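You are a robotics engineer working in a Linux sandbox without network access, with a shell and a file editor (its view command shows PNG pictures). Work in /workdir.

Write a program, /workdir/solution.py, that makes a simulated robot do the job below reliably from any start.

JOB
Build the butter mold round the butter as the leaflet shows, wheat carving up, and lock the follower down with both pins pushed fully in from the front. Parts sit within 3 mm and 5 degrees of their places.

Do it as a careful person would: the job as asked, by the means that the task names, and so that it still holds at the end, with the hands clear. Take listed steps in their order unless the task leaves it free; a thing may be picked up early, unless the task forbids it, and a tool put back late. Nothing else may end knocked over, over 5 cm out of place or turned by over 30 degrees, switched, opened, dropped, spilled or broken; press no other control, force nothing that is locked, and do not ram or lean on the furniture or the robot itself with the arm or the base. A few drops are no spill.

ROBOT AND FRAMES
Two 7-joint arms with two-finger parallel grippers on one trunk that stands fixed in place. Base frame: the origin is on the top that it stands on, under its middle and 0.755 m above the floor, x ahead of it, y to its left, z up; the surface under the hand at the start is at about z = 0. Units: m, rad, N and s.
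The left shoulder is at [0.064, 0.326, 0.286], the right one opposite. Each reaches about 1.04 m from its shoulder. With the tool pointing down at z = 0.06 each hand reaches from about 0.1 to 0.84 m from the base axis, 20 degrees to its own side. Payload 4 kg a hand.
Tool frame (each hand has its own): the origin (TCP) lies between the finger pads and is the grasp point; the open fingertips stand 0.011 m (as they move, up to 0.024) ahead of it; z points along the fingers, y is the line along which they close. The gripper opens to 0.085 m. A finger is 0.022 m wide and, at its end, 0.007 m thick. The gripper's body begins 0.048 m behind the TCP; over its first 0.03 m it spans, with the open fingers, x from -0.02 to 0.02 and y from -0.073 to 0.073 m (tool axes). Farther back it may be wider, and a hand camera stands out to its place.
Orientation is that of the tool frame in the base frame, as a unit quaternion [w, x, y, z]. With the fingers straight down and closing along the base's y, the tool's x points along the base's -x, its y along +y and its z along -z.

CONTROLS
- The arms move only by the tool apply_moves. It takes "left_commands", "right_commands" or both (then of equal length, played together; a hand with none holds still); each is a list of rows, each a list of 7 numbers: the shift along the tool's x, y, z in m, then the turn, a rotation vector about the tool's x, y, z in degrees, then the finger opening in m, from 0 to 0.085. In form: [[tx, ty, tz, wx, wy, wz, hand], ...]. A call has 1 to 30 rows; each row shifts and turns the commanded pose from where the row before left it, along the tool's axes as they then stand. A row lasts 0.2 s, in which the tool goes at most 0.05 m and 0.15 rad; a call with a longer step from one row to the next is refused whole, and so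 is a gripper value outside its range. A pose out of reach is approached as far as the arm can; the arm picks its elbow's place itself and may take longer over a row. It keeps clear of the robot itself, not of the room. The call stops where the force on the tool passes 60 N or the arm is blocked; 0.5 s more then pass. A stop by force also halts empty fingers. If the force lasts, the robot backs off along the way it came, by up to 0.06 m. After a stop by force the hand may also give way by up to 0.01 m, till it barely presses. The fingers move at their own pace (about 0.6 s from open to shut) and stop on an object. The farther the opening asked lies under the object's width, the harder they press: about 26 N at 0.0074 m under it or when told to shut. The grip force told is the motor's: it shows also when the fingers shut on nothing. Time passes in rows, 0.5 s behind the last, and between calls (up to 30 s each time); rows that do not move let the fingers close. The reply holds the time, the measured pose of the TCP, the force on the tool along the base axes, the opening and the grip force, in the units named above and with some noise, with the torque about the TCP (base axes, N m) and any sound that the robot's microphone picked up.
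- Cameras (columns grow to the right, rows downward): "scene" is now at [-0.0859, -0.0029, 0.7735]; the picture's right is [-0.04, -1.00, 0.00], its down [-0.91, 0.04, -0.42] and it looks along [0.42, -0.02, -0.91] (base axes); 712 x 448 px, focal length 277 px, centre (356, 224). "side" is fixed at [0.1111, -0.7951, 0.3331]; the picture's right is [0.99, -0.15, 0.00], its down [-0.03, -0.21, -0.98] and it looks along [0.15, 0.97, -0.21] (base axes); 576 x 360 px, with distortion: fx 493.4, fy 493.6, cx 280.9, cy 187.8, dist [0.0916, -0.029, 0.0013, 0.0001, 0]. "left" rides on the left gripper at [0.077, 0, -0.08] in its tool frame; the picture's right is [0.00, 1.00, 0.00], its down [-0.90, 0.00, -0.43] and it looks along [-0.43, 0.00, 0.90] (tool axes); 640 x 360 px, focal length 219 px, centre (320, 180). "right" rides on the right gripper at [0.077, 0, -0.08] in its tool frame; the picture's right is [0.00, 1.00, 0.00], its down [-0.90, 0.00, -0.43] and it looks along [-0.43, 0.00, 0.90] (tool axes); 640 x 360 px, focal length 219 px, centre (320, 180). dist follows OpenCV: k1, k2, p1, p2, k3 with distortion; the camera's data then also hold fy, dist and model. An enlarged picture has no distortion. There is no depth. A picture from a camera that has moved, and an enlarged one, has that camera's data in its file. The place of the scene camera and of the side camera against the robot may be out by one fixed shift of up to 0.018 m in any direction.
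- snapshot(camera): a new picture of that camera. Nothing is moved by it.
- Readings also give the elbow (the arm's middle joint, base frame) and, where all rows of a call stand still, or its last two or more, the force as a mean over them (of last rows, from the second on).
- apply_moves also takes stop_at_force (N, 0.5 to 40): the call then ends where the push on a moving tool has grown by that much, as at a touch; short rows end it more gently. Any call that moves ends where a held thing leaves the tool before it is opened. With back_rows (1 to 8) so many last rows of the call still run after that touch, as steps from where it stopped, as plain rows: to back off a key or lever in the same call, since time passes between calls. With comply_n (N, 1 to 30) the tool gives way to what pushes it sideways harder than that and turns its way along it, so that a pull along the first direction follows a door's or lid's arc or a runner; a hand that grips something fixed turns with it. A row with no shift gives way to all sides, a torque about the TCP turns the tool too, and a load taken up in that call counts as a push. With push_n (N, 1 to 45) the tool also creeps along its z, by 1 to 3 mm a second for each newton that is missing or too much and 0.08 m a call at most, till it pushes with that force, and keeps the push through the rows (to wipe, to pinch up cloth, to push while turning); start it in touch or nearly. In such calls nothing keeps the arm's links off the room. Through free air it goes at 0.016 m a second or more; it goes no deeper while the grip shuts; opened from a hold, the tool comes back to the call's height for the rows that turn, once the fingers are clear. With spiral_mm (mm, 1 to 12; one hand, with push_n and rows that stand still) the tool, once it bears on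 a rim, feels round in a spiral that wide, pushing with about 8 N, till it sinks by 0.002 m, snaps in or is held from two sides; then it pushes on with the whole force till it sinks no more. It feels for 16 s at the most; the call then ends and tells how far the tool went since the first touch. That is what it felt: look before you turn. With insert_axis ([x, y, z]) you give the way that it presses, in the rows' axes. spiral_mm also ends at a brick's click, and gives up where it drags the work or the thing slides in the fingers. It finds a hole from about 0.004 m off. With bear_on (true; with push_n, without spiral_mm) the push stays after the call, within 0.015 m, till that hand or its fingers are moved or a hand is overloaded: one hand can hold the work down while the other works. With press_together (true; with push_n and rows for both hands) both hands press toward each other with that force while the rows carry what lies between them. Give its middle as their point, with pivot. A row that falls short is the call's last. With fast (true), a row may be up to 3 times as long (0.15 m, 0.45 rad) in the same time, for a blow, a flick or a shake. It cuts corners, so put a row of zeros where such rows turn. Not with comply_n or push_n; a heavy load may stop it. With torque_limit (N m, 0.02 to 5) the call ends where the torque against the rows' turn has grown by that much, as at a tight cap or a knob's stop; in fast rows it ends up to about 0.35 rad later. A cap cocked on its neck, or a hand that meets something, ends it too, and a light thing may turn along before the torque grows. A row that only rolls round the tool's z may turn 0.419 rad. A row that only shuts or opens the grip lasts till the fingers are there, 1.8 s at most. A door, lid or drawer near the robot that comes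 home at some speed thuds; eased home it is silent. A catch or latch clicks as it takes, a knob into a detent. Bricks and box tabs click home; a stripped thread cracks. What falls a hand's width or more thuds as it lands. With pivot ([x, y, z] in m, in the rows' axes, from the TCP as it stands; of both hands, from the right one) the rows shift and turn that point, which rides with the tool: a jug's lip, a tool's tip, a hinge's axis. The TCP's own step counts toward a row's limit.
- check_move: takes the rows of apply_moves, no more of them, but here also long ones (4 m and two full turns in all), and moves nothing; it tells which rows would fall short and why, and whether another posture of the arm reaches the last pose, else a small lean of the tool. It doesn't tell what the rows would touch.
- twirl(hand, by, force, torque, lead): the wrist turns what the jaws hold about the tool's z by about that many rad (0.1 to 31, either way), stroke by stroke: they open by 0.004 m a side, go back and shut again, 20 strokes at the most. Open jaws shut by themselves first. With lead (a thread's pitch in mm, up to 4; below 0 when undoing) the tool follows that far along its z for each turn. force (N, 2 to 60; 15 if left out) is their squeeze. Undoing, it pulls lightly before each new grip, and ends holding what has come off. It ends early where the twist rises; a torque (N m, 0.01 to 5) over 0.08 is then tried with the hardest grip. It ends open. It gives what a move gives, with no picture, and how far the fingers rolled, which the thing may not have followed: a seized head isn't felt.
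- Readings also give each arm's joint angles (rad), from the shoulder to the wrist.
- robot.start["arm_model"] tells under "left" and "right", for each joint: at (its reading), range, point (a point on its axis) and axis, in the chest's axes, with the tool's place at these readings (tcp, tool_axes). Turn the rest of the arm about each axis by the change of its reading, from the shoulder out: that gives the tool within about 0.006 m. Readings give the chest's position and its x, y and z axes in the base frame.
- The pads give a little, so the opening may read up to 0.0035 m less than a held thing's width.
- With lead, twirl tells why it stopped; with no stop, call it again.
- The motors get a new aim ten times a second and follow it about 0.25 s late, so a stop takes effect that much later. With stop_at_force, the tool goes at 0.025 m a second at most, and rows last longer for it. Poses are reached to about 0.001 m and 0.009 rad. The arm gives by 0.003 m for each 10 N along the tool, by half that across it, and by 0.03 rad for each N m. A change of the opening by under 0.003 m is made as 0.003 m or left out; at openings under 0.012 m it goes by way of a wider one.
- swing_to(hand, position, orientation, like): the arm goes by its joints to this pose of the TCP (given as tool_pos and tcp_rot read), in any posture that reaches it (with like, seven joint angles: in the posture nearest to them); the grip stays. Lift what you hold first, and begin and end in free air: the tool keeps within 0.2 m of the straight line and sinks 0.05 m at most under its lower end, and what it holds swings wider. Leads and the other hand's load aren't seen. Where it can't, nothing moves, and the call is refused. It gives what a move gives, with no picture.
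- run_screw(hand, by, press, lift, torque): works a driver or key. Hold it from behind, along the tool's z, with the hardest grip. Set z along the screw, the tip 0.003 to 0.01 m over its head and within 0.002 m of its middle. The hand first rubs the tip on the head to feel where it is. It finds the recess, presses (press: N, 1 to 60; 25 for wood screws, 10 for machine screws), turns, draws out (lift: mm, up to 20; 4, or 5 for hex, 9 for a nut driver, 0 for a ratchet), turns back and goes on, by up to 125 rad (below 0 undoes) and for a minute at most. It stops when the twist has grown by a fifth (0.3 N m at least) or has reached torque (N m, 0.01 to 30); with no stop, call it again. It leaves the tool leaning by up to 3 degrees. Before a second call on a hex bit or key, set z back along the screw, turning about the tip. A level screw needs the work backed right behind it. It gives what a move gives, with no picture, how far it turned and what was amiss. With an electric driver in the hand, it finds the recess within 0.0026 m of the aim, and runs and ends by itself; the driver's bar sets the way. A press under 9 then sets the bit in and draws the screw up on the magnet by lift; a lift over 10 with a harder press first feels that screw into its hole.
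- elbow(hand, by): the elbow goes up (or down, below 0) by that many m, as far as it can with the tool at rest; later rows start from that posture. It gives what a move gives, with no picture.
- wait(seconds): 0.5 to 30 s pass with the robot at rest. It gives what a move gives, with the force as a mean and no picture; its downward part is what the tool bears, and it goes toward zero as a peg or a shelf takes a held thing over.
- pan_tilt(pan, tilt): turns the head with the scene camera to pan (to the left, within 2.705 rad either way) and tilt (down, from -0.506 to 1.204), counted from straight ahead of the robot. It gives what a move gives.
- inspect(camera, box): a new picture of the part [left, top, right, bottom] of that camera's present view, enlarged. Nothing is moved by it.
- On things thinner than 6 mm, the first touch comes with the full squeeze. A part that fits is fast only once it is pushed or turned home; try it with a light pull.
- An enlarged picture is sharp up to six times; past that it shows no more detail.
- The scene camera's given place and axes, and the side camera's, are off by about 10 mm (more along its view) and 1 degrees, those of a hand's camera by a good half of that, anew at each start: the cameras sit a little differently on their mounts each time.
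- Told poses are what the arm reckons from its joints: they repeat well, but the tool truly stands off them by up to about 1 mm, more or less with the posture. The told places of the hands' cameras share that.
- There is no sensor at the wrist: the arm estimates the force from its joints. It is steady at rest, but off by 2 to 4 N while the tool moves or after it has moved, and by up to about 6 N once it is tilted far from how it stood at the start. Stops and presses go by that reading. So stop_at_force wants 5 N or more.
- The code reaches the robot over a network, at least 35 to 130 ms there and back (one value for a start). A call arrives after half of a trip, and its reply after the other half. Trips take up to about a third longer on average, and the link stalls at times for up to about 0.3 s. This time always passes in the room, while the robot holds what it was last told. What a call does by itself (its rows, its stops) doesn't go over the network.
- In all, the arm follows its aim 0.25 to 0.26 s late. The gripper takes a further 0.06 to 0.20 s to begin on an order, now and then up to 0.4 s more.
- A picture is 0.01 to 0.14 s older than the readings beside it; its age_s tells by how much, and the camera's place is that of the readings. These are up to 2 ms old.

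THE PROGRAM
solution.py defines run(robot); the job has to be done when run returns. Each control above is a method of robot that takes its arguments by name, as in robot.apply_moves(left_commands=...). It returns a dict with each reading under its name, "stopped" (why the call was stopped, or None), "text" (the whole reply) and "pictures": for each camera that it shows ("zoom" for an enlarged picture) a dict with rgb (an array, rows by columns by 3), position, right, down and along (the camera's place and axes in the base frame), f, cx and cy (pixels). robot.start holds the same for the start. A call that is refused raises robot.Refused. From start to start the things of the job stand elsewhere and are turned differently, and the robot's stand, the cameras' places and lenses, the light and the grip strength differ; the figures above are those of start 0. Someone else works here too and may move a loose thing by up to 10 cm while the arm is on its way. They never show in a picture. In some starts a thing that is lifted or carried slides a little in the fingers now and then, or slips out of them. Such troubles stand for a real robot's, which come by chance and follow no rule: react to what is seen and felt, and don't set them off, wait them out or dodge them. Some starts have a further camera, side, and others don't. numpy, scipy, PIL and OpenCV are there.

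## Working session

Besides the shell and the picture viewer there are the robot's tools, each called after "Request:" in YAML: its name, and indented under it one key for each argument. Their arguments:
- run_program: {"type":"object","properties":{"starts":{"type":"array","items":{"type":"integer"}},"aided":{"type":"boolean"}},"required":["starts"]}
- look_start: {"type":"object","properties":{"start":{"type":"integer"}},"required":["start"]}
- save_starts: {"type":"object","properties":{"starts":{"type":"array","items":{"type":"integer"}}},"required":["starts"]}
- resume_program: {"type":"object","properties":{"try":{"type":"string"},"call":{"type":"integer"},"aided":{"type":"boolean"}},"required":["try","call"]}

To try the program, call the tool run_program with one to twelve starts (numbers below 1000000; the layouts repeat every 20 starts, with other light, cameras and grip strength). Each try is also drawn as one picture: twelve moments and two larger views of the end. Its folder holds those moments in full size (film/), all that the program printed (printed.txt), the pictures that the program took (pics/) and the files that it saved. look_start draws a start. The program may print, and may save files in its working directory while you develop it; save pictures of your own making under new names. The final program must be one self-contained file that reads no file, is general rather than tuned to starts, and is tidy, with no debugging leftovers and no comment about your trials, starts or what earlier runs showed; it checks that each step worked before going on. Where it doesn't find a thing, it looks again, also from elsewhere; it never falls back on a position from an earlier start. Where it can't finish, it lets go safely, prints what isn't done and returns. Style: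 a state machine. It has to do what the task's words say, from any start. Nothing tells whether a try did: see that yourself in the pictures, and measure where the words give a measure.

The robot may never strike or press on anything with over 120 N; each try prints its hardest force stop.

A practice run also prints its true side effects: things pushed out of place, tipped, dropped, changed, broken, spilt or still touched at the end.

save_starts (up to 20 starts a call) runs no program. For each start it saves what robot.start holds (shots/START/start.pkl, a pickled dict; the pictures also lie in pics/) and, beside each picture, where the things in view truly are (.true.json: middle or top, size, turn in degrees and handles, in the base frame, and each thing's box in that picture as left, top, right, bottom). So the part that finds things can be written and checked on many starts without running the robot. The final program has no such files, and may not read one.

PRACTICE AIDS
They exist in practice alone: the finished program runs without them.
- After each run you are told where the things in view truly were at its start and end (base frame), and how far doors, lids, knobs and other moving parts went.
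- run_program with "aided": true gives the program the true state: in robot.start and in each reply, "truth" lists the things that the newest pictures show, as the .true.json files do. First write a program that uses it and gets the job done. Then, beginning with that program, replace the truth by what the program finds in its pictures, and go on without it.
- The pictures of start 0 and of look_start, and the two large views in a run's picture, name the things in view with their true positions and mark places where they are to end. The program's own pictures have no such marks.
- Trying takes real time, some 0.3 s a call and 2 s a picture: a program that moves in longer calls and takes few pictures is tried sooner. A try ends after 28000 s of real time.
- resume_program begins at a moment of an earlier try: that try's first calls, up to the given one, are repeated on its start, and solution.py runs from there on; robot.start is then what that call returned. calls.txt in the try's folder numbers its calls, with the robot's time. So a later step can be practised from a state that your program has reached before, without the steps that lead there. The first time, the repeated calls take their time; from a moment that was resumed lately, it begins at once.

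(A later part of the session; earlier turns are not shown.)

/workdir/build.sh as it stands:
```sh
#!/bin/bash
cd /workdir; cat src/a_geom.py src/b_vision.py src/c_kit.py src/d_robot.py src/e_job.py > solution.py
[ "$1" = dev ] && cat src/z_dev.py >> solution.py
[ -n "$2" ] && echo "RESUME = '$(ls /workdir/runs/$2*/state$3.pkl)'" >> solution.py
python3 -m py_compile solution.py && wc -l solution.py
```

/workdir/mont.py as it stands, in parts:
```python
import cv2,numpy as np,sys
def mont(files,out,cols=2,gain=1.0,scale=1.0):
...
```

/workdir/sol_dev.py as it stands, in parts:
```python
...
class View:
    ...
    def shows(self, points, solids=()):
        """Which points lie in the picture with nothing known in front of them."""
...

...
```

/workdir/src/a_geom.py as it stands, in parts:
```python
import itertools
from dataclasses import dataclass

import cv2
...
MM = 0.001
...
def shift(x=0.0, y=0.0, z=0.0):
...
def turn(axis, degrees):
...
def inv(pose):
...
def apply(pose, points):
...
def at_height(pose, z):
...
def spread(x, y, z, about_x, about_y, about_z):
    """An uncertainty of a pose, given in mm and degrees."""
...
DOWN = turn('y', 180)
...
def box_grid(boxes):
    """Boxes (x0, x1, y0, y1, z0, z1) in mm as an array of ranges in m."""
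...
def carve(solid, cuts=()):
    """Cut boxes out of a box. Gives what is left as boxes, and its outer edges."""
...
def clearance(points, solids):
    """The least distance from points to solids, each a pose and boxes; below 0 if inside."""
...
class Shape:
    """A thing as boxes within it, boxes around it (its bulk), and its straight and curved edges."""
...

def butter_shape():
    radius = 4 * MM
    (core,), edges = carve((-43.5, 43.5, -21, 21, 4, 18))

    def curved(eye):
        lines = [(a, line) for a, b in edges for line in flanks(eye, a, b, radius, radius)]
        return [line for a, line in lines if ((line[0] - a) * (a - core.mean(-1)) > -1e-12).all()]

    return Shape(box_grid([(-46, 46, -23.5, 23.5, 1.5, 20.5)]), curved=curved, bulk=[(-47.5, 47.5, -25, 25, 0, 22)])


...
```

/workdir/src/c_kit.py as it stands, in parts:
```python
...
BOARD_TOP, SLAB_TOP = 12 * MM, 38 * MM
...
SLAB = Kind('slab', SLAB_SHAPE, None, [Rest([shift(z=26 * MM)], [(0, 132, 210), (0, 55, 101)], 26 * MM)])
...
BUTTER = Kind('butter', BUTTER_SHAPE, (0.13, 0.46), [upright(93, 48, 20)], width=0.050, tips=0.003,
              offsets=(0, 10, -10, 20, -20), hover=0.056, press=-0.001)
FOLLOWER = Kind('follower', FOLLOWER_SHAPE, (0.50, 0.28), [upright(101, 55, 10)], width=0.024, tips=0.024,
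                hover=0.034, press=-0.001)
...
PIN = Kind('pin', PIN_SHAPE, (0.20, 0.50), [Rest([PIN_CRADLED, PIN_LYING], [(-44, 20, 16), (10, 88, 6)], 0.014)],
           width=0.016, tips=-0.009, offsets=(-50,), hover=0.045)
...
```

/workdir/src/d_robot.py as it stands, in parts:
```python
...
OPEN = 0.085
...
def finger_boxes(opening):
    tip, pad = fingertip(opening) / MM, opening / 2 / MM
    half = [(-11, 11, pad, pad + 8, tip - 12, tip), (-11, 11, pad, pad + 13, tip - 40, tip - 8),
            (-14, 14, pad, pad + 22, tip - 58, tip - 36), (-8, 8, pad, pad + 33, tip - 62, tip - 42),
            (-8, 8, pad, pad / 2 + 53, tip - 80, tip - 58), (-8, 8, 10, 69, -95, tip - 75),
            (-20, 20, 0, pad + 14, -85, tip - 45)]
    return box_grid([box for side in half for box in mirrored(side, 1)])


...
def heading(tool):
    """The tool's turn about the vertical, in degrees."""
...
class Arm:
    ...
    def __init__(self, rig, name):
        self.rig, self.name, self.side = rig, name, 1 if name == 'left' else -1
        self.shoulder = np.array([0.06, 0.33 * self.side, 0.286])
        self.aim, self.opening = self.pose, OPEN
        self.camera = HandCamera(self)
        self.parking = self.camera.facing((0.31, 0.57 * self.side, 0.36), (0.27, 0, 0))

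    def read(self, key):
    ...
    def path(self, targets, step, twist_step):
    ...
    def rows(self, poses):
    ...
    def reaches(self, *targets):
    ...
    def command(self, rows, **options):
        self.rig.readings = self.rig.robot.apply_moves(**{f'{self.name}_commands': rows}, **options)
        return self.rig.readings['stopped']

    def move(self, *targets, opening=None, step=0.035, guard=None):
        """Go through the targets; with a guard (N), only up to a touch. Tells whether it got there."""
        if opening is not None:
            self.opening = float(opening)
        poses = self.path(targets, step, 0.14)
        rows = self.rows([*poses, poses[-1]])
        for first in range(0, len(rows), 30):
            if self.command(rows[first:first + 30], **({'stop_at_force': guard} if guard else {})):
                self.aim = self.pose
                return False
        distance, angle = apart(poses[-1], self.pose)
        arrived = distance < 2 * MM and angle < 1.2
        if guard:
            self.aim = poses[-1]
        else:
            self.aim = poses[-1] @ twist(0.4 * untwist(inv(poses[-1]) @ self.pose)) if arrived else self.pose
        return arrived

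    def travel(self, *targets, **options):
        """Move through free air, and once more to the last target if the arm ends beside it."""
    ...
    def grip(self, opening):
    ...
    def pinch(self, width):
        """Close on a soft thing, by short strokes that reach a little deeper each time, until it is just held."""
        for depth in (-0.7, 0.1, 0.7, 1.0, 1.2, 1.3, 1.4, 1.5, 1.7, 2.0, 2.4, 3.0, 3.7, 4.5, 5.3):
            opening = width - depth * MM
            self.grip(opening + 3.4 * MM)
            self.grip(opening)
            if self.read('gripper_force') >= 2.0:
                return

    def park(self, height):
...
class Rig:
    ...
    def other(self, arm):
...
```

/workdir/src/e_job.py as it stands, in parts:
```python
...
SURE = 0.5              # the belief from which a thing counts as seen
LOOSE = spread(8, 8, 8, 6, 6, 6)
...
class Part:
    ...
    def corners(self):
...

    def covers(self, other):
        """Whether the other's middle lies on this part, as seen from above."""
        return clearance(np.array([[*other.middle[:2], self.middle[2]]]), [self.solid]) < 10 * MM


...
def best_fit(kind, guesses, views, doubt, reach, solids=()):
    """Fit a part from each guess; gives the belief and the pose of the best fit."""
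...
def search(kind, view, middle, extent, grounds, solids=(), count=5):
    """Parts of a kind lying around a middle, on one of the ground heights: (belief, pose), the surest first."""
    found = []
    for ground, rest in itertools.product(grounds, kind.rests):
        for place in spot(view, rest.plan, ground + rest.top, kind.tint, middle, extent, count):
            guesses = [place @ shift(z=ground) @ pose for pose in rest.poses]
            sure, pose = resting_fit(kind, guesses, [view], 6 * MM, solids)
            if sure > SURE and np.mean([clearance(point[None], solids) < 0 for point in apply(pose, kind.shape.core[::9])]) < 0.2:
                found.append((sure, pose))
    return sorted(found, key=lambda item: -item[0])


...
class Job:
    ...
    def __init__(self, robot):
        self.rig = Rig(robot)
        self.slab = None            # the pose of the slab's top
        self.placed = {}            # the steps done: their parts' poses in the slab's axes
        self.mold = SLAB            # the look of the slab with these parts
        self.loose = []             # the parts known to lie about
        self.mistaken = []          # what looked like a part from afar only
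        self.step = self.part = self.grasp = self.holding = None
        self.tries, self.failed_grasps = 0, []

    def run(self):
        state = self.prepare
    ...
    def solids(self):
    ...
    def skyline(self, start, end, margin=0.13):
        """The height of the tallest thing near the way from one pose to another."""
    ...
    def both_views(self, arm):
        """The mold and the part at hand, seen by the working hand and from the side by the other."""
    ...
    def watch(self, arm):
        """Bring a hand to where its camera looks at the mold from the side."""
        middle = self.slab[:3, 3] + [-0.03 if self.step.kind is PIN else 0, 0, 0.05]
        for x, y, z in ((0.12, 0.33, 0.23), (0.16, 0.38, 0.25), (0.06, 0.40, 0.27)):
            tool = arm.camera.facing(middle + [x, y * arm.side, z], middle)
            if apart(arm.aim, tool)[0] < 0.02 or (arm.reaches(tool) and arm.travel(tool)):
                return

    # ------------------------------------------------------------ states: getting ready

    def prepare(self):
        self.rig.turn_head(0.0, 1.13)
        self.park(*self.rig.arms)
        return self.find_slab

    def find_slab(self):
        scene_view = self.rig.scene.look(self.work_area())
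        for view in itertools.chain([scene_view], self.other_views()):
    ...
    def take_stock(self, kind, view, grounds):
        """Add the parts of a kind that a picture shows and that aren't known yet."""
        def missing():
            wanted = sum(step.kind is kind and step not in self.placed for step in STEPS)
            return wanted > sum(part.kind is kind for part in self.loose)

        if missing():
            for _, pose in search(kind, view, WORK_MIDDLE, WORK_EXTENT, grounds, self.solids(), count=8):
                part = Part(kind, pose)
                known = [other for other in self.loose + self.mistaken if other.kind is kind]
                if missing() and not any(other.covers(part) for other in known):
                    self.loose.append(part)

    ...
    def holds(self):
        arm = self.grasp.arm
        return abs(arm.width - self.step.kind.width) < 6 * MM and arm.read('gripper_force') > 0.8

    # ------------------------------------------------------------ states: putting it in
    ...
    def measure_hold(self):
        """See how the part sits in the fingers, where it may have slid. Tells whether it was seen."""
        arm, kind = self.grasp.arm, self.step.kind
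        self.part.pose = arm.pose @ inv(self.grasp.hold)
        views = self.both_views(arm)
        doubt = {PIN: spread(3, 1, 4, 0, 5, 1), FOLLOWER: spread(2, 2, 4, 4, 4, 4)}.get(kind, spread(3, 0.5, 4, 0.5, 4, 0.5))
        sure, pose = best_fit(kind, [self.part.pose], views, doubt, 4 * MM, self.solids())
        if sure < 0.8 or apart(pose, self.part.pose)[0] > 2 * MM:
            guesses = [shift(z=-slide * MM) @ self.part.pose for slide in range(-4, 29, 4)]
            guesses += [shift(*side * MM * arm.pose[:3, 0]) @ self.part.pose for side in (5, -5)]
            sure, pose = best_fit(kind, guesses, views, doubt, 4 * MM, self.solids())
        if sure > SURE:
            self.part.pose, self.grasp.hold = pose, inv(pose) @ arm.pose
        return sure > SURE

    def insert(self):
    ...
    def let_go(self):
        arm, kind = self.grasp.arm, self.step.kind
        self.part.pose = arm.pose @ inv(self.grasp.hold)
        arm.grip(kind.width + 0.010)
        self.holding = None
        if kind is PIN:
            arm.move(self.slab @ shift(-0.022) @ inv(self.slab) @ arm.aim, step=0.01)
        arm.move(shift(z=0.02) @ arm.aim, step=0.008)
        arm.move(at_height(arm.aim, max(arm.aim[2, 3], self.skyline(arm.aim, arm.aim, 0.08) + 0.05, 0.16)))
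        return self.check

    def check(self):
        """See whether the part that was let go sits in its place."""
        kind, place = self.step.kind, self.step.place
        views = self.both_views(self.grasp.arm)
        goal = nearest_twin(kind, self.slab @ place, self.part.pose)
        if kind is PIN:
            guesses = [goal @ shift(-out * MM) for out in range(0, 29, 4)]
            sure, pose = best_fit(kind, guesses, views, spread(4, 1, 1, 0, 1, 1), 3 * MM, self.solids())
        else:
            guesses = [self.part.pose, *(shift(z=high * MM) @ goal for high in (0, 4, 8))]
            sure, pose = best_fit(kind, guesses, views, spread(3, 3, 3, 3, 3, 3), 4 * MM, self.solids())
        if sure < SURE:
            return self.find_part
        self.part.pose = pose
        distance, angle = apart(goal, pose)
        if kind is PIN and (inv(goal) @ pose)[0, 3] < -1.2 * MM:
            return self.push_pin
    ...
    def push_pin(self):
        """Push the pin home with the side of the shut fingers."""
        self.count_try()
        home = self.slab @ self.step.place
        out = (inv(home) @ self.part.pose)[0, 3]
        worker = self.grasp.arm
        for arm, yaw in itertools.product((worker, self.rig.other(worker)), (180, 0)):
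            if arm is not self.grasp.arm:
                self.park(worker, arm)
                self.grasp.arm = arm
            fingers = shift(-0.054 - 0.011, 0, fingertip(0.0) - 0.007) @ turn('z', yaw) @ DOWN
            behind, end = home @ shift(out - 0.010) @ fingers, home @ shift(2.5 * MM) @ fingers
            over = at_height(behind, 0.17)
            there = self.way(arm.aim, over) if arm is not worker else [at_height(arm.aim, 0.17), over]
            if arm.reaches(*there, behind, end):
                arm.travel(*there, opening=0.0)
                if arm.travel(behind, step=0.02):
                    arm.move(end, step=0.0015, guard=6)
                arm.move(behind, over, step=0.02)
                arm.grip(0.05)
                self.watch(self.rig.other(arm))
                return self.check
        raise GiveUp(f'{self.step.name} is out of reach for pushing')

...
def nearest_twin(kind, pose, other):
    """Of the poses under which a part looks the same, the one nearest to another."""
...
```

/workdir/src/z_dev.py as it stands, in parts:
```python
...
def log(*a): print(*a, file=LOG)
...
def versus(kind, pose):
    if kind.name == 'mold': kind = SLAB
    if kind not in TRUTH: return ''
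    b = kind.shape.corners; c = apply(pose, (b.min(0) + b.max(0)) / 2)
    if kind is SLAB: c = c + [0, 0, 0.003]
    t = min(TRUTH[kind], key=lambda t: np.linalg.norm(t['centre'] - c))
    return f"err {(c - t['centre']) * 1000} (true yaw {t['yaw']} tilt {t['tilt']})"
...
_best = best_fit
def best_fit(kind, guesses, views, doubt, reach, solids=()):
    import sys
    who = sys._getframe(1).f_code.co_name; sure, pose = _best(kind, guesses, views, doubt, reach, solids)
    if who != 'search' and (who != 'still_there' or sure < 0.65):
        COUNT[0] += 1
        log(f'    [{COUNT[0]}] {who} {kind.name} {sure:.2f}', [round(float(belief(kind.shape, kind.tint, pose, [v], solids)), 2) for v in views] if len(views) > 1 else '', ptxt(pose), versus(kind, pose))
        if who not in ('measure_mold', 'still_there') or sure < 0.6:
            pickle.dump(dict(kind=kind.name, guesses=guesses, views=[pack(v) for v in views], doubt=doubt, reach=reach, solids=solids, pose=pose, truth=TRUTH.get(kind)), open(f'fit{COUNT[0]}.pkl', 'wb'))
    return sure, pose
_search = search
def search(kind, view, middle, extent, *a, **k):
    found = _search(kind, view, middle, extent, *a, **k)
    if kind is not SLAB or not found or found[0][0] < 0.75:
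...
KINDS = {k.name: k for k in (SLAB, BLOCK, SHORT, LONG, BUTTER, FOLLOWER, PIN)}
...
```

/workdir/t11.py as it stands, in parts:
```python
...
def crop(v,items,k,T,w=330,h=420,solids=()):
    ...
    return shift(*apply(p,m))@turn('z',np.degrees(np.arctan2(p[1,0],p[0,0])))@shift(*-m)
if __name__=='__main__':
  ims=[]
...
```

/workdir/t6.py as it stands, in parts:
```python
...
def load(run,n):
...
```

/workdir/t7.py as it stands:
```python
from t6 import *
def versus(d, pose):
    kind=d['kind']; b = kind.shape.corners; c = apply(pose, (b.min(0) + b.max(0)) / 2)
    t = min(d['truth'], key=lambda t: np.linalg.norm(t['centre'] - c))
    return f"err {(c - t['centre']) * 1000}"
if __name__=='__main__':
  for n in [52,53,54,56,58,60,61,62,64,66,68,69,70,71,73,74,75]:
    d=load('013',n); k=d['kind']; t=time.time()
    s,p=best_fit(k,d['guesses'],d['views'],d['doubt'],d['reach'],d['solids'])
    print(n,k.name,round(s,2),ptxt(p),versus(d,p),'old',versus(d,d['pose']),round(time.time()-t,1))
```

```bash
cd /workdir && grep -h "check pin" runs/02[2-4]*/log.txt | sed 's/  */ /g' | cut -c1-120; grep -n "resting_fit pin 0.[78]" runs/024_start30/log.txt | tail -22 | sed 's/  */ /g' | cut -c1-100
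```

```text
 [90] check pin 0.65 [0.65, 0.6] [246.8 60.6 86.7] [ 0.2 -0.4 -0.1] err [ 0.8 -1.4 0.7] (true yaw -90.0 tilt 89)
 [92] check pin 0.69 [0.71, 0.67] [260.9 60.5 86.6] [-0. 0.2 -0.1] err [ 1.9 -0.5 0.6] (true yaw -90.0 tilt 90)
 [103] check pin 0.67 [0.66, 0.56] [247.5 -1.8 86.3] [ 0.3 0.1 -0.1] err [ 0.5 -0.8 0.3] (true yaw -90.0 tilt 89)
 [105] check pin 0.76 [0.69, 0.84] [260.5 -1.8 86.4] [ 0.4 -0.3 -0.1] err [ 1.5 -0.8 0.4] (true yaw -90.0 tilt 90)
 [396] check pin 0.65 [0.63, 0.64] [247.1 59.6 87.5] [ 0.2 -0.8 0.2] err [ 1.1 -1.4 1.5] (true yaw -90.0 tilt 89)
 [398] check pin 0.68 [0.72, 0.62] [261.2 59.6 86.9] [0.6 0.3 0.1] err [ 2.2 -0.4 0.9] (true yaw -90.0 tilt 90)
 [412] check pin 0.71 [0.68, 0.64] [247.2 -2.2 86.3] [-0.3 -0.1 0.1] err [ 0.2 -1.2 0.3] (true yaw -91.0 tilt 89)
 [414] check pin 0.70 [0.59, 0.83] [260.5 -1.9 86.2] [ 0.1 -0.7 0.1] err [ 1.5 -0.9 0.2] (true yaw -90.0 tilt 90)
 [398] check pin 0.67 [0.72, 0.56] [198.5 -40.2 86.2] [-0. -0.6 0.1] err [ 1.5 -0.2 0.2] (true yaw -90.0 tilt 89)
 [400] check pin 0.67 [0.71, 0.61] [211.9 -40.6 86.7] [-0.2 -0.1 0.1] err [ 2.9 -0.6 0.7] (true yaw -90.0 tilt 90)
 [426] check pin 0.49 [0.53, 0.43] [ 192.8 -101.5 85.7] [ 0.1 -0.4 0.1] err [ 2.8 -0.5 -0.3] (true yaw -89.0 tilt 87)
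 [274] check pin 0.69 [0.67, 0.67] [247.6 59.9 86.3] [ 0.2 -0.7 0. ] err [ 1.6 -1.1 0.3] (true yaw -90.0 tilt 89)
 [276] check pin 0.67 [0.7, 0.64] [261.3 59.5 86.7] [-0.1 0. 0.1] err [ 2.3 -1.5 0.7] (true yaw -90.0 tilt 90)
 [299] check pin 0.68 [0.62, 0.61] [248.5 -2.6 86.2] [ 0.3 -0.4 0.1] err [ 1.5 -0.6 0.2] (true yaw -89.0 tilt 89)
 [301] check pin 0.69 [0.72, 0.67] [261.9 -2.9 86.5] [0.4 0.1 0.1] err [ 2.9 -0.9 0.5] (true yaw -90.0 tilt 90)
1429: [1184] resting_fit pin 0.76 [148.5 -85.3 18.7] [-2.9 5. -0.2] err [-41.5 15.7 -67.3] (true yaw
1445: [1200] resting_fit pin 0.74 [165.3 -91.1 44.1] [-1.5 3.2 -0.1] err [-24.7 9.9 -41.9] (true yaw
1467: [1221] resting_fit pin 0.88 [ 93.9 -52.3 16.7] [179.6 1.8 0. ] err [-96.1 48.7 -69.3] (true ya
1479: [1232] resting_fit pin 0.74 [ 125.3 -118.1 18.6] [-3.6 2.5 -0.2] err [-64.7 -17.1 -67.4] (true
1487: [1240] resting_fit pin 0.74 [ 112.8 -121.4 6.3] [-3.9 2.4 -0.2] err [-77.2 -20.4 -79.7] (true 
1489: [1242] resting_fit pin 0.74 [ 125.4 -118.3 19.8] [-3.6 0.3 0. ] err [-64.6 -17.3 -66.2] (true 
1563: [1308] resting_fit pin 0.72 [ 201.2 -103.8 55. ] [ 1.2 -1.3 0. ] err [ 11.2 -2.8 -31. ] (true 
1569: [1314] resting_fit pin 0.72 [ 200.4 -113. 54.6] [-12.6 -1.7 0. ] err [ 10.4 -12. -31.4] (true 
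1576: [1320] resting_fit pin 0.75 [ 141. -205.2 17.2] [-11.9 6.7 -0. ] err [ -49. -104.2 -68.8] (tru
1581: [1325] resting_fit pin 0.71 [ 130.5 -219.8 7.2] [-5.9 3.6 -0. ] err [ -59.5 -118.8 -78.8] (tru
1622: [1364] resting_fit pin 0.71 [147. -85.1 17.8] [-3. 5. -0.2] err [-43. 15.9 -68.2] (true yaw -8
1629: [1371] resting_fit pin 0.71 [138.4 -82. 5.3] [-3.4 4.3 -0.2] err [-51.6 19. -80.7] (true yaw -
1638: [1380] resting_fit pin 0.72 [164.7 -92.3 43.6] [-4.1 4. -0.2] err [-25.3 8.7 -42.4] (true yaw 
1782: [1512] resting_fit pin 0.76 [ 199.3 -105. 54.7] [-0.5 -1.7 0. ] err [ 9.3 -4. -31.3] (true yaw
1788: [1518] resting_fit pin 0.70 [199.8 -94.6 42.8] [15.4 2.6 0. ] err [ 9.8 6.4 -43.2] (true yaw -
1794: [1523] resting_fit pin 0.72 [ 141.8 -204.4 18.1] [-14.3 7. 0. ] err [ -48.2 -103.4 -67.9] (tru
1806: [1535] resting_fit pin 0.77 [ 164.6 -155.8 44.5] [-1.8 4.7 0.1] err [-25.4 -54.8 -41.5] (true 
1810: [1539] resting_fit pin 0.78 [ 161.5 -165.6 44. ] [-12.6 5.1 -0.1] err [-28.5 -64.6 -42. ] (tru
1840: [1567] resting_fit pin 0.74 [147.4 -84.9 17.6] [-3.1 4.4 -0.2] err [-42.6 16.1 -68.4] (true ya
1848: [1575] resting_fit pin 0.72 [138.8 -82. 5.1] [-4.1 4. -0.3] err [-51.2 19. -80.9] (true yaw -8
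1857: [1584] resting_fit pin 0.75 [165.4 -91.9 44.3] [-3.3 3.1 -0.2] err [-24.6 9.1 -41.7] (true yaw
1865: [1591] resting_fit pin 0.72 [137.7 -54.1 18. ] [-2.5 4.8 -0.2] err [-52.3 46.9 -68. ] (true ya
```

```bash
cd /workdir && cat > t12.py <<'E'
from t11 import *
ims=[]
for n in (1184,1221,1240,1320,1539,1591):
    d=load('024_start30',n); k=d['kind']; v=d['views'][0]
    ims.append(crop(v,[(k.shape,d['pose'])],2,Part(k,d['pose']).middle,w=200,h=170,solids=d['solids']))
cv2.imwrite('v/a.png',np.vstack([np.hstack(ims[:3]),np.hstack(ims[3:])]))
E
python3 t12.py
```

```text
(no output)
```

View /workdir/v/a.png

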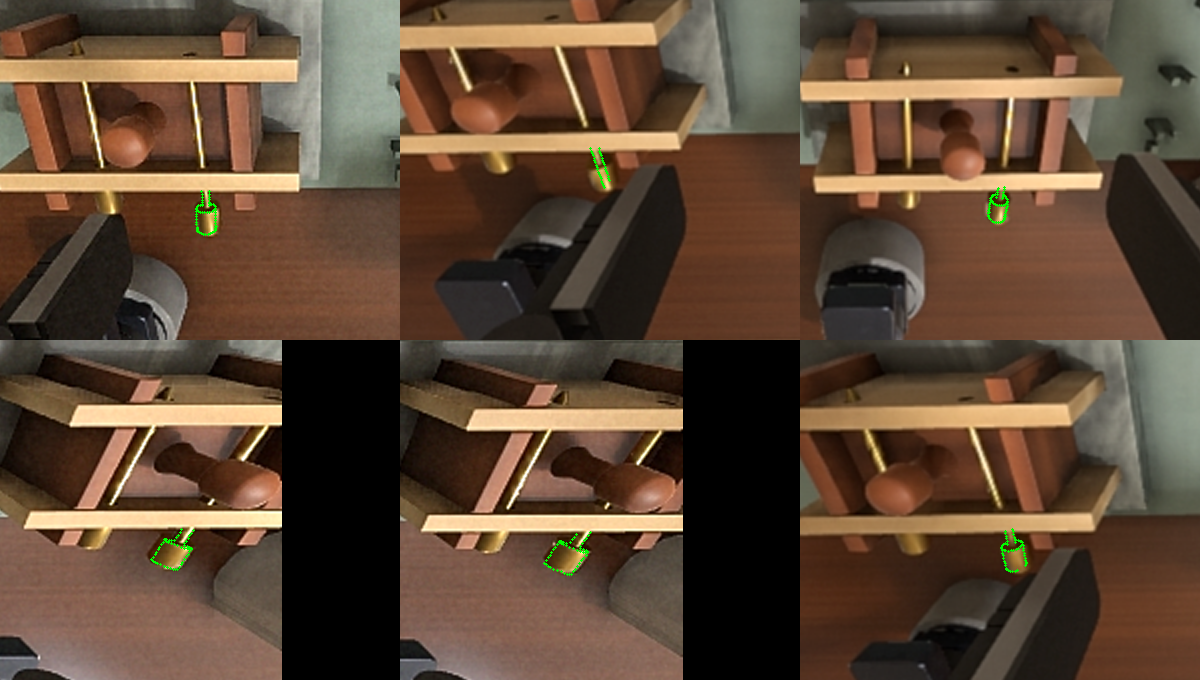

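```bash
cd /workdir && python3 - <<'E'
import re
p='src/d_robot.py'; s=open(p).read()
s=s.replace("""            (-20, 20, 0, pad + 14, -85, tip - 45)]""","""            (-20, 20, 0, pad + 14, -85, -48), (-20, 20, 0.65 * pad + 3, pad + 14, -48, tip - 45)]""")
open(p,'w').write(s)
p='src/a_geom.py'; s=open(p).read()
s=s.replace("""def butter_shape():
    radius = 4 * MM
    (core,), edges = carve((-43.5, 43.5, -21, 21, 4, 18))
""","""def butter_shape(width=50.0):
    radius, half = 4 * MM, width / 2
    (core,), edges = carve((-43.5, 43.5, 4 - half, half - 4, 4, 18))
""").replace("""    return Shape(box_grid([(-46, 46, -23.5, 23.5, 1.5, 20.5)]), curved=curved, bulk=[(-47.5, 47.5, -25, 25, 0, 22)])""",
"""    within = box_grid([(-46, 46, 1.5 - half, half - 1.5, 1.5, 20.5)])
    return Shape(within, curved=curved, bulk=[(-47.5, 47.5, -25, 25, 0, 22)])""")
open(p,'w').write(s)
E
cat > t13.py <<'E'
from t11 import *
from dataclasses import replace
import re
def recover(d):
    for v in d['views']:
        cs=[]
        for pose,b in v.covers:
            w=2*b[0,1,0]; cs.append((pose,(finger_boxes if len(b)==14 else hand_boxes)(w)))
        v.covers=cs
    return min(2*b[0,1,0] for _,b in d['views'][0].covers)
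def ids(run,pat): return [int(m.group(1)) for l in open(glob.glob(f'runs/{run}*/log.txt')[0]) if (m:=re.search(r'\[(\d+)\] '+pat,l))]
if __name__=='__main__':
  for run,ns in (('024_start30',(255,258,298,301,317,320)),('024_start24',(245,312,315)),('024_start32',(191,194))):
    for n in ns:
        d=load(run,n); w=recover(d); out=f'{run[-2:]} {n} w={w*1000:.1f}'
        for ww in (50,w*1000,w*1000-1):
            k=replace(BUTTER,shape=butter_shape(ww)); s,p=best_fit(k,d['guesses'],d['views'],d['doubt'],d['reach'],d['solids'])
            out+=f' | {s:.2f} {versus(d,p)[4:]} {np.degrees(np.arcsin(p[2,0])):.1f}'
        print(out)
E
python3 t13.py
```

```text
30 255 w=48.0 | 0.60 [0.9  0.53 0.41] -0.6 | 0.94 [1.92 0.59 0.25] -0.6 | 0.79 [1.37 0.63 0.12] -0.5
30 258 w=48.0 | 0.67 [-0.55  5.52 -3.69] 0.0 | 0.61 [-0.12  5.31 -3.3 ] -0.4 | 0.54 [ 0.58  5.59 -3.8 ] 0.1
30 298 w=48.4 | 0.71 [ 0.61 -1.7  -0.89] 0.5 | 0.96 [0.97 0.26 0.32] 0.4 | 0.93 [0.83 0.79 0.76] 0.3
30 301 w=48.4 | 0.70 [ 0.02 -2.43 -1.25] 0.2 | 0.94 [ 0.35 -0.11  0.2 ] 0.1 | 0.95 [0.31 0.26 0.61] -0.1
30 317 w=46.8 | 0.60 [ 0.04 -0.42 -1.83] 2.0 | 0.96 [ 0.8   0.48 -0.13] 0.3 | 0.88 [0.61 0.9  0.29] 0.1
30 320 w=46.8 | 0.63 [-1.58  0.57 -0.32] -0.7 | 0.96 [-0.06  0.54 -0.39] -0.5 | 0.88 [-0.24  0.99  0.07] -0.8
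24 245 w=49.1 | 0.84 [ 0.34 -0.44 -0.05] 0.5 | 0.93 [ 0.59 -0.8   0.6 ] -0.1 | 0.92 [ 0.59 -1.31  1.13] -0.4
24 312 w=48.3 | 0.66 [-0.62 -1.16  0.18] 0.8 | 0.97 [ 0.18 -1.27  0.06] 0.8 | 0.92 [ 0.24 -0.88  0.61] 0.5
24 315 w=48.3 | 0.62 [-0.26 -0.54  0.41] 1.1 | 0.94 [ 0.49 -0.62  0.3 ] 1.2 | 0.92 [ 0.48 -0.16  0.92] 0.9
32 191 w=48.7 | 0.78 [ 0.45  0.62 -0.61] 0.6 | 0.96 [0.79 0.25 0.26] -0.2 | 0.89 [ 0.55 -0.23  0.59] -0.2
32 194 w=48.7 | 0.75 [ 0.76  0.35 -1.21] 2.1 | 0.93 [ 1.12 -0.03 -0.28] 1.2 | 0.89 [ 1.04 -0.42  0.68] 1.3
```

```bash
cd /workdir && python3 - <<'E'
def sub(p, *pairs):
    s=open(p).read()
    for a,b in pairs:
        assert s.count(a)==1,(p,a,s.count(a))
        s=s.replace(a,b)
    open(p,'w').write(s)
open('/workdir/ed.py','w').write('''def sub(p, *pairs):
    p='/workdir/src/'+p; s=open(p).read()
    for a,b in pairs:
        assert s.count(a)==1,(p,a,s.count(a))
        s=s.replace(a,b)
    open(p,'w').write(s)
''')
sub('src/a_geom.py',("from dataclasses import dataclass\n","from dataclasses import dataclass, replace\n"))
sub('src/d_robot.py',
("""        self.aim, self.opening = self.pose, OPEN
""","""        self.aim, self.opening, self.emptied = self.pose, OPEN, False
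"""),
("""        return self.rig.readings['stopped']

""","""        self.emptied |= 'left the tool' in (self.rig.readings['stopped'] or '')
        return self.rig.readings['stopped']

"""),
("""        self.opening = float(opening)
        self.command(self.rows([self.aim, self.aim]))
""","""        self.opening = float(opening)
        self.command(self.rows([self.aim, self.aim]))
        self.emptied = self.read('gripper_force') < 1.0
"""),
("""            if self.read('gripper_force') >= 2.0:
                return
""","""            if self.read('gripper_force') >= 2.7:
                return

    def holds(self, width):
        \"\"\"Whether a thing of that width is in the fingers; a soft one may press back very little.\"\"\"
        return abs(self.width - width) < 6 * MM and (self.read('gripper_force') > 0.8 or not self.emptied)
"""))
sub('src/e_job.py',
("""            if sure > SURE and np.mean([clearance(point[None], solids) < 0 for point in apply(pose, kind.shape.core[::9])]) < 0.2:
                found.append((sure, pose))
""","""            core = apply(pose, kind.shape.core[::5])
            sunk = np.mean([clearance(point[None], solids) < 0 for point in core])
            if sure > SURE and sunk < 0.2 and view.shows(apply(pose, kind.shape.corners), solids).mean() > 0.4:
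                found.append((sure, pose))
"""),
("""        arm = self.grasp.arm
        return abs(arm.width - self.step.kind.width) < 6 * MM and arm.read('gripper_force') > 0.8
""","""        return self.grasp.arm.holds(self.step.kind.width)
"""),
("""        self.holding = None
        self.grasp.arm.move(shift(z=0.03) @ self.grasp.arm.aim)
        return self.find_part
""","""        arm, self.holding = self.grasp.arm, None
        self.part.pose = arm.pose @ inv(self.grasp.hold)
        arm.move(shift(z=0.03) @ arm.aim, opening=self.step.kind.width + 0.010)
        return self.check if np.linalg.norm((self.part.pose - self.slab)[:2, 3]) < 0.12 else self.find_part
"""),
("""        self.part.pose = arm.pose @ inv(self.grasp.hold)
        views = self.both_views(arm)
        doubt = {PIN: spread(3, 1, 4, 0, 5, 1), FOLLOWER: spread(2, 2, 4, 4, 4, 4)}.get(kind, spread(3, 0.5, 4, 0.5, 4, 0.5))
""","""        doubt = {PIN: spread(3, 1, 4, 0, 5, 1), FOLLOWER: spread(2, 2, 4, 4, 4, 4)}.get(kind, spread(3, 0.5, 4, 0.5, 4, 0.5))
        if kind is BUTTER:
            kind = replace(kind, shape=butter_shape(arm.width / MM))
        self.part.pose = arm.pose @ inv(self.grasp.hold)
        views = self.both_views(arm)
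"""),
("""        arm.move(shift(z=0.02) @ arm.aim, step=0.008)
        arm.move(at_height(arm.aim, max(arm.aim[2, 3], self.skyline(arm.aim, arm.aim, 0.08) + 0.05, 0.16)))
        return self.check

    def check(self):
        \"\"\"See whether the part that was let go sits in its place.\"\"\"
        kind, place = self.step.kind, self.step.place
        views = self.both_views(self.grasp.arm)
        goal = nearest_twin(kind, self.slab @ place, self.part.pose)
        if kind is PIN:
            guesses = [goal @ shift(-out * MM) for out in range(0, 29, 4)]
            sure, pose = best_fit(kind, guesses, views, spread(4, 1, 1, 0, 1, 1), 3 * MM, self.solids())
        else:
            guesses = [self.part.pose, *(shift(z=high * MM) @ goal for high in (0, 4, 8))]
            sure, pose = best_fit(kind, guesses, views, spread(3, 3, 3, 3, 3, 3), 4 * MM, self.solids())
        if sure < SURE:
            return self.find_part
""","""        arm.move(shift(z=0.02) @ arm.aim, step=0.008)
        return self.check

    def check(self):
        \"\"\"See whether the part that was let go sits in its place; where it doesn't show, look from other sides.\"\"\"
        arm, kind = self.grasp.arm, self.step.kind
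        for _ in self.overlook(arm):
            views = self.both_views(arm)
            goal = nearest_twin(kind, self.slab @ self.step.place, self.part.pose)
            if kind is PIN:
                guesses, doubt = [goal @ shift(-out * MM) for out in range(0, 45, 4)], spread(4, 1, 1, 0, 1, 1)
            else:
                guesses = [self.part.pose, *(shift(z=high * MM) @ goal for high in (0, 4, 8))]
                doubt = spread(3, 3, 3, 3, 3, 3)
            sure, pose = best_fit(kind, guesses, views, doubt, 3.5 * MM, self.solids())
            if sure > SURE:
                break
        else:
            return self.find_part
"""),
("""    # ------------------------------------------------------------ states: getting ready
""","""    def overlook(self, arm):
        \"\"\"Bring a hand upright over the mold, its camera on another side each time.\"\"\"
        pin = self.step.kind is PIN
        height = max(0.16, self.skyline(arm.aim, self.slab, 0.08) + 0.05, self.part.corners[:, 2].max() + 0.05)
        ahead = 0 if pin else heading(arm.aim)
        for yaw in (90 * arm.side, -90 * arm.side, 180) if pin else (0, 90, -90):
            tool = shift(self.slab[0, 3] - 0.025 * pin, self.slab[1, 3], height) @ turn('z', ahead + yaw) @ DOWN
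            way = at_height(arm.aim, max(arm.aim[2, 3], height)), tool
            if arm.reaches(*way):
                arm.travel(*way)
                yield

    # ------------------------------------------------------------ states: getting ready
"""),
("""                arm.move(behind, over, step=0.02)
                arm.grip(0.05)
""","""                arm.move(behind, over, step=0.02)
                arm.grip(0.03)
"""))
sub('src/z_dev.py',
("""    who = sys._getframe(1).f_code.co_name; sure, pose = _best(kind, guesses, views, doubt, reach, solids)
    if who != 'search' and (who != 'still_there' or sure < 0.65):
""","""    sure, pose = _best(kind, guesses, views, doubt, reach, solids)
    return note(sys._getframe(1).f_code.co_name, kind, guesses, views, doubt, reach, solids, sure, pose)
_resting = resting_fit
def resting_fit(kind, guesses, views, reach, solids, tips=()):
    import sys
    sure, pose = _resting(kind, guesses, views, reach, solids, tips)
    return note(sys._getframe(1).f_code.co_name, kind, guesses, views, LOOSE, reach, solids, sure, pose)
def note(who, kind, guesses, views, doubt, reach, solids, sure, pose):
    if who not in ('search', 'resting_fit') and (who != 'still_there' or sure < 0.65):
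"""),
("""    if kind.name == 'mold': kind = SLAB
""","""    kind = KINDS.get(kind.name, SLAB)
"""))
E
grep -n "def still_there" -A8 src/e_job.py; python3 - <<'E'
import sys; sys.path.insert(0,'/workdir')
from t6 import *
for k in KINDS.values(): print(k.name,len(k.shape.corners),len(k.shape.core))
E
```

```text
316:    def still_there(self, part, view):
317-        solids = [other.solid for other in self.parts() if other is not part]
318-        if view.shows(apply(part.pose, part.kind.shape.core), solids).mean() < 0.4:
319-            return True
320-        sure, pose = best_fit(part.kind, [part.pose], [view], spread(4, 4, 2, 1, 1, 2), 4 * MM, solids)
321-        return sure > SURE and apart(pose, part.pose)[0] < 7 * MM
322-
323-    def take_stock(self, kind, view, grounds):
324-        """Add the parts of a kind that a picture shows and that aren't known yet."""
slab 656 2740
wheat block 8 148
end wall 64 332
side wall 64 494
butter 8 148
follower 16 172
pin 16 56
```

```bash
cd /workdir && python3 - <<'E'
from ed import sub
sub('e_job.py',
("""            core = apply(pose, kind.shape.core[::5])
            sunk = np.mean([clearance(point[None], solids) < 0 for point in core])
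            if sure > SURE and sunk < 0.2 and view.shows(apply(pose, kind.shape.corners), solids).mean() > 0.4:
""","""            if sure > SURE and np.mean([clearance(point[None], solids) < 0 for point in apply(pose, kind.shape.core[::9])]) < 0.2:
"""),
("""        if view.shows(apply(part.pose, part.kind.shape.core), solids).mean() < 0.4:
            return True
""","""        if not part.in_sight(view, solids):
            return True
"""),
("""    def covers(self, other):""","""    def in_sight(self, view, solids):
        return view.shows(apply(self.pose, self.kind.shape.core), solids).mean() > 0.5

    def covers(self, other):"""),
("""                if missing() and not any(other.covers(part) for other in known):
""","""                afloat = part.corners[:, 2].min() > SLAB_TOP - 8 * MM and not Part(SLAB, self.slab).covers(part)
                if missing() and part.in_sight(view, self.solids()) and not afloat and not any(other.covers(part) for other in known):
"""))
E
./build.sh dev; python3 - <<'E'
import pickle
for s in (0,10):
    st=pickle.load(open(f'/workdir/shots/{s}/start.pkl','rb')); print(st.keys() if hasattr(st,'keys') else type(st))
E
```

```text
1470 solution.py
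dict_keys(['stopped', 'text', 'clock', 'left_tool_pos', 'left_tcp_rot', 'left_force', 'left_ft_torque', 'left_width', 'left_gripper_force', 'left_joint angles', 'left_elbow', 'right_tool_pos', 'right_tcp_rot', 'right_force', 'right_ft_torque', 'right_width', 'right_gripper_force', 'right_joint angles', 'right_elbow', 'chest position', 'chest axes', 'head pan, tilt', 'pictures', 'arm_model'])
dict_keys(['stopped', 'text', 'clock', 'left_tool_pos', 'left_tcp_rot', 'left_force', 'left_ft_torque', 'left_width', 'left_gripper_force', 'left_joint angles', 'left_elbow', 'right_tool_pos', 'right_tcp_rot', 'right_force', 'right_ft_torque', 'right_width', 'right_gripper_force', 'right_joint angles', 'right_elbow', 'chest position', 'chest axes', 'head pan, tilt', 'pictures', 'arm_model'])
```

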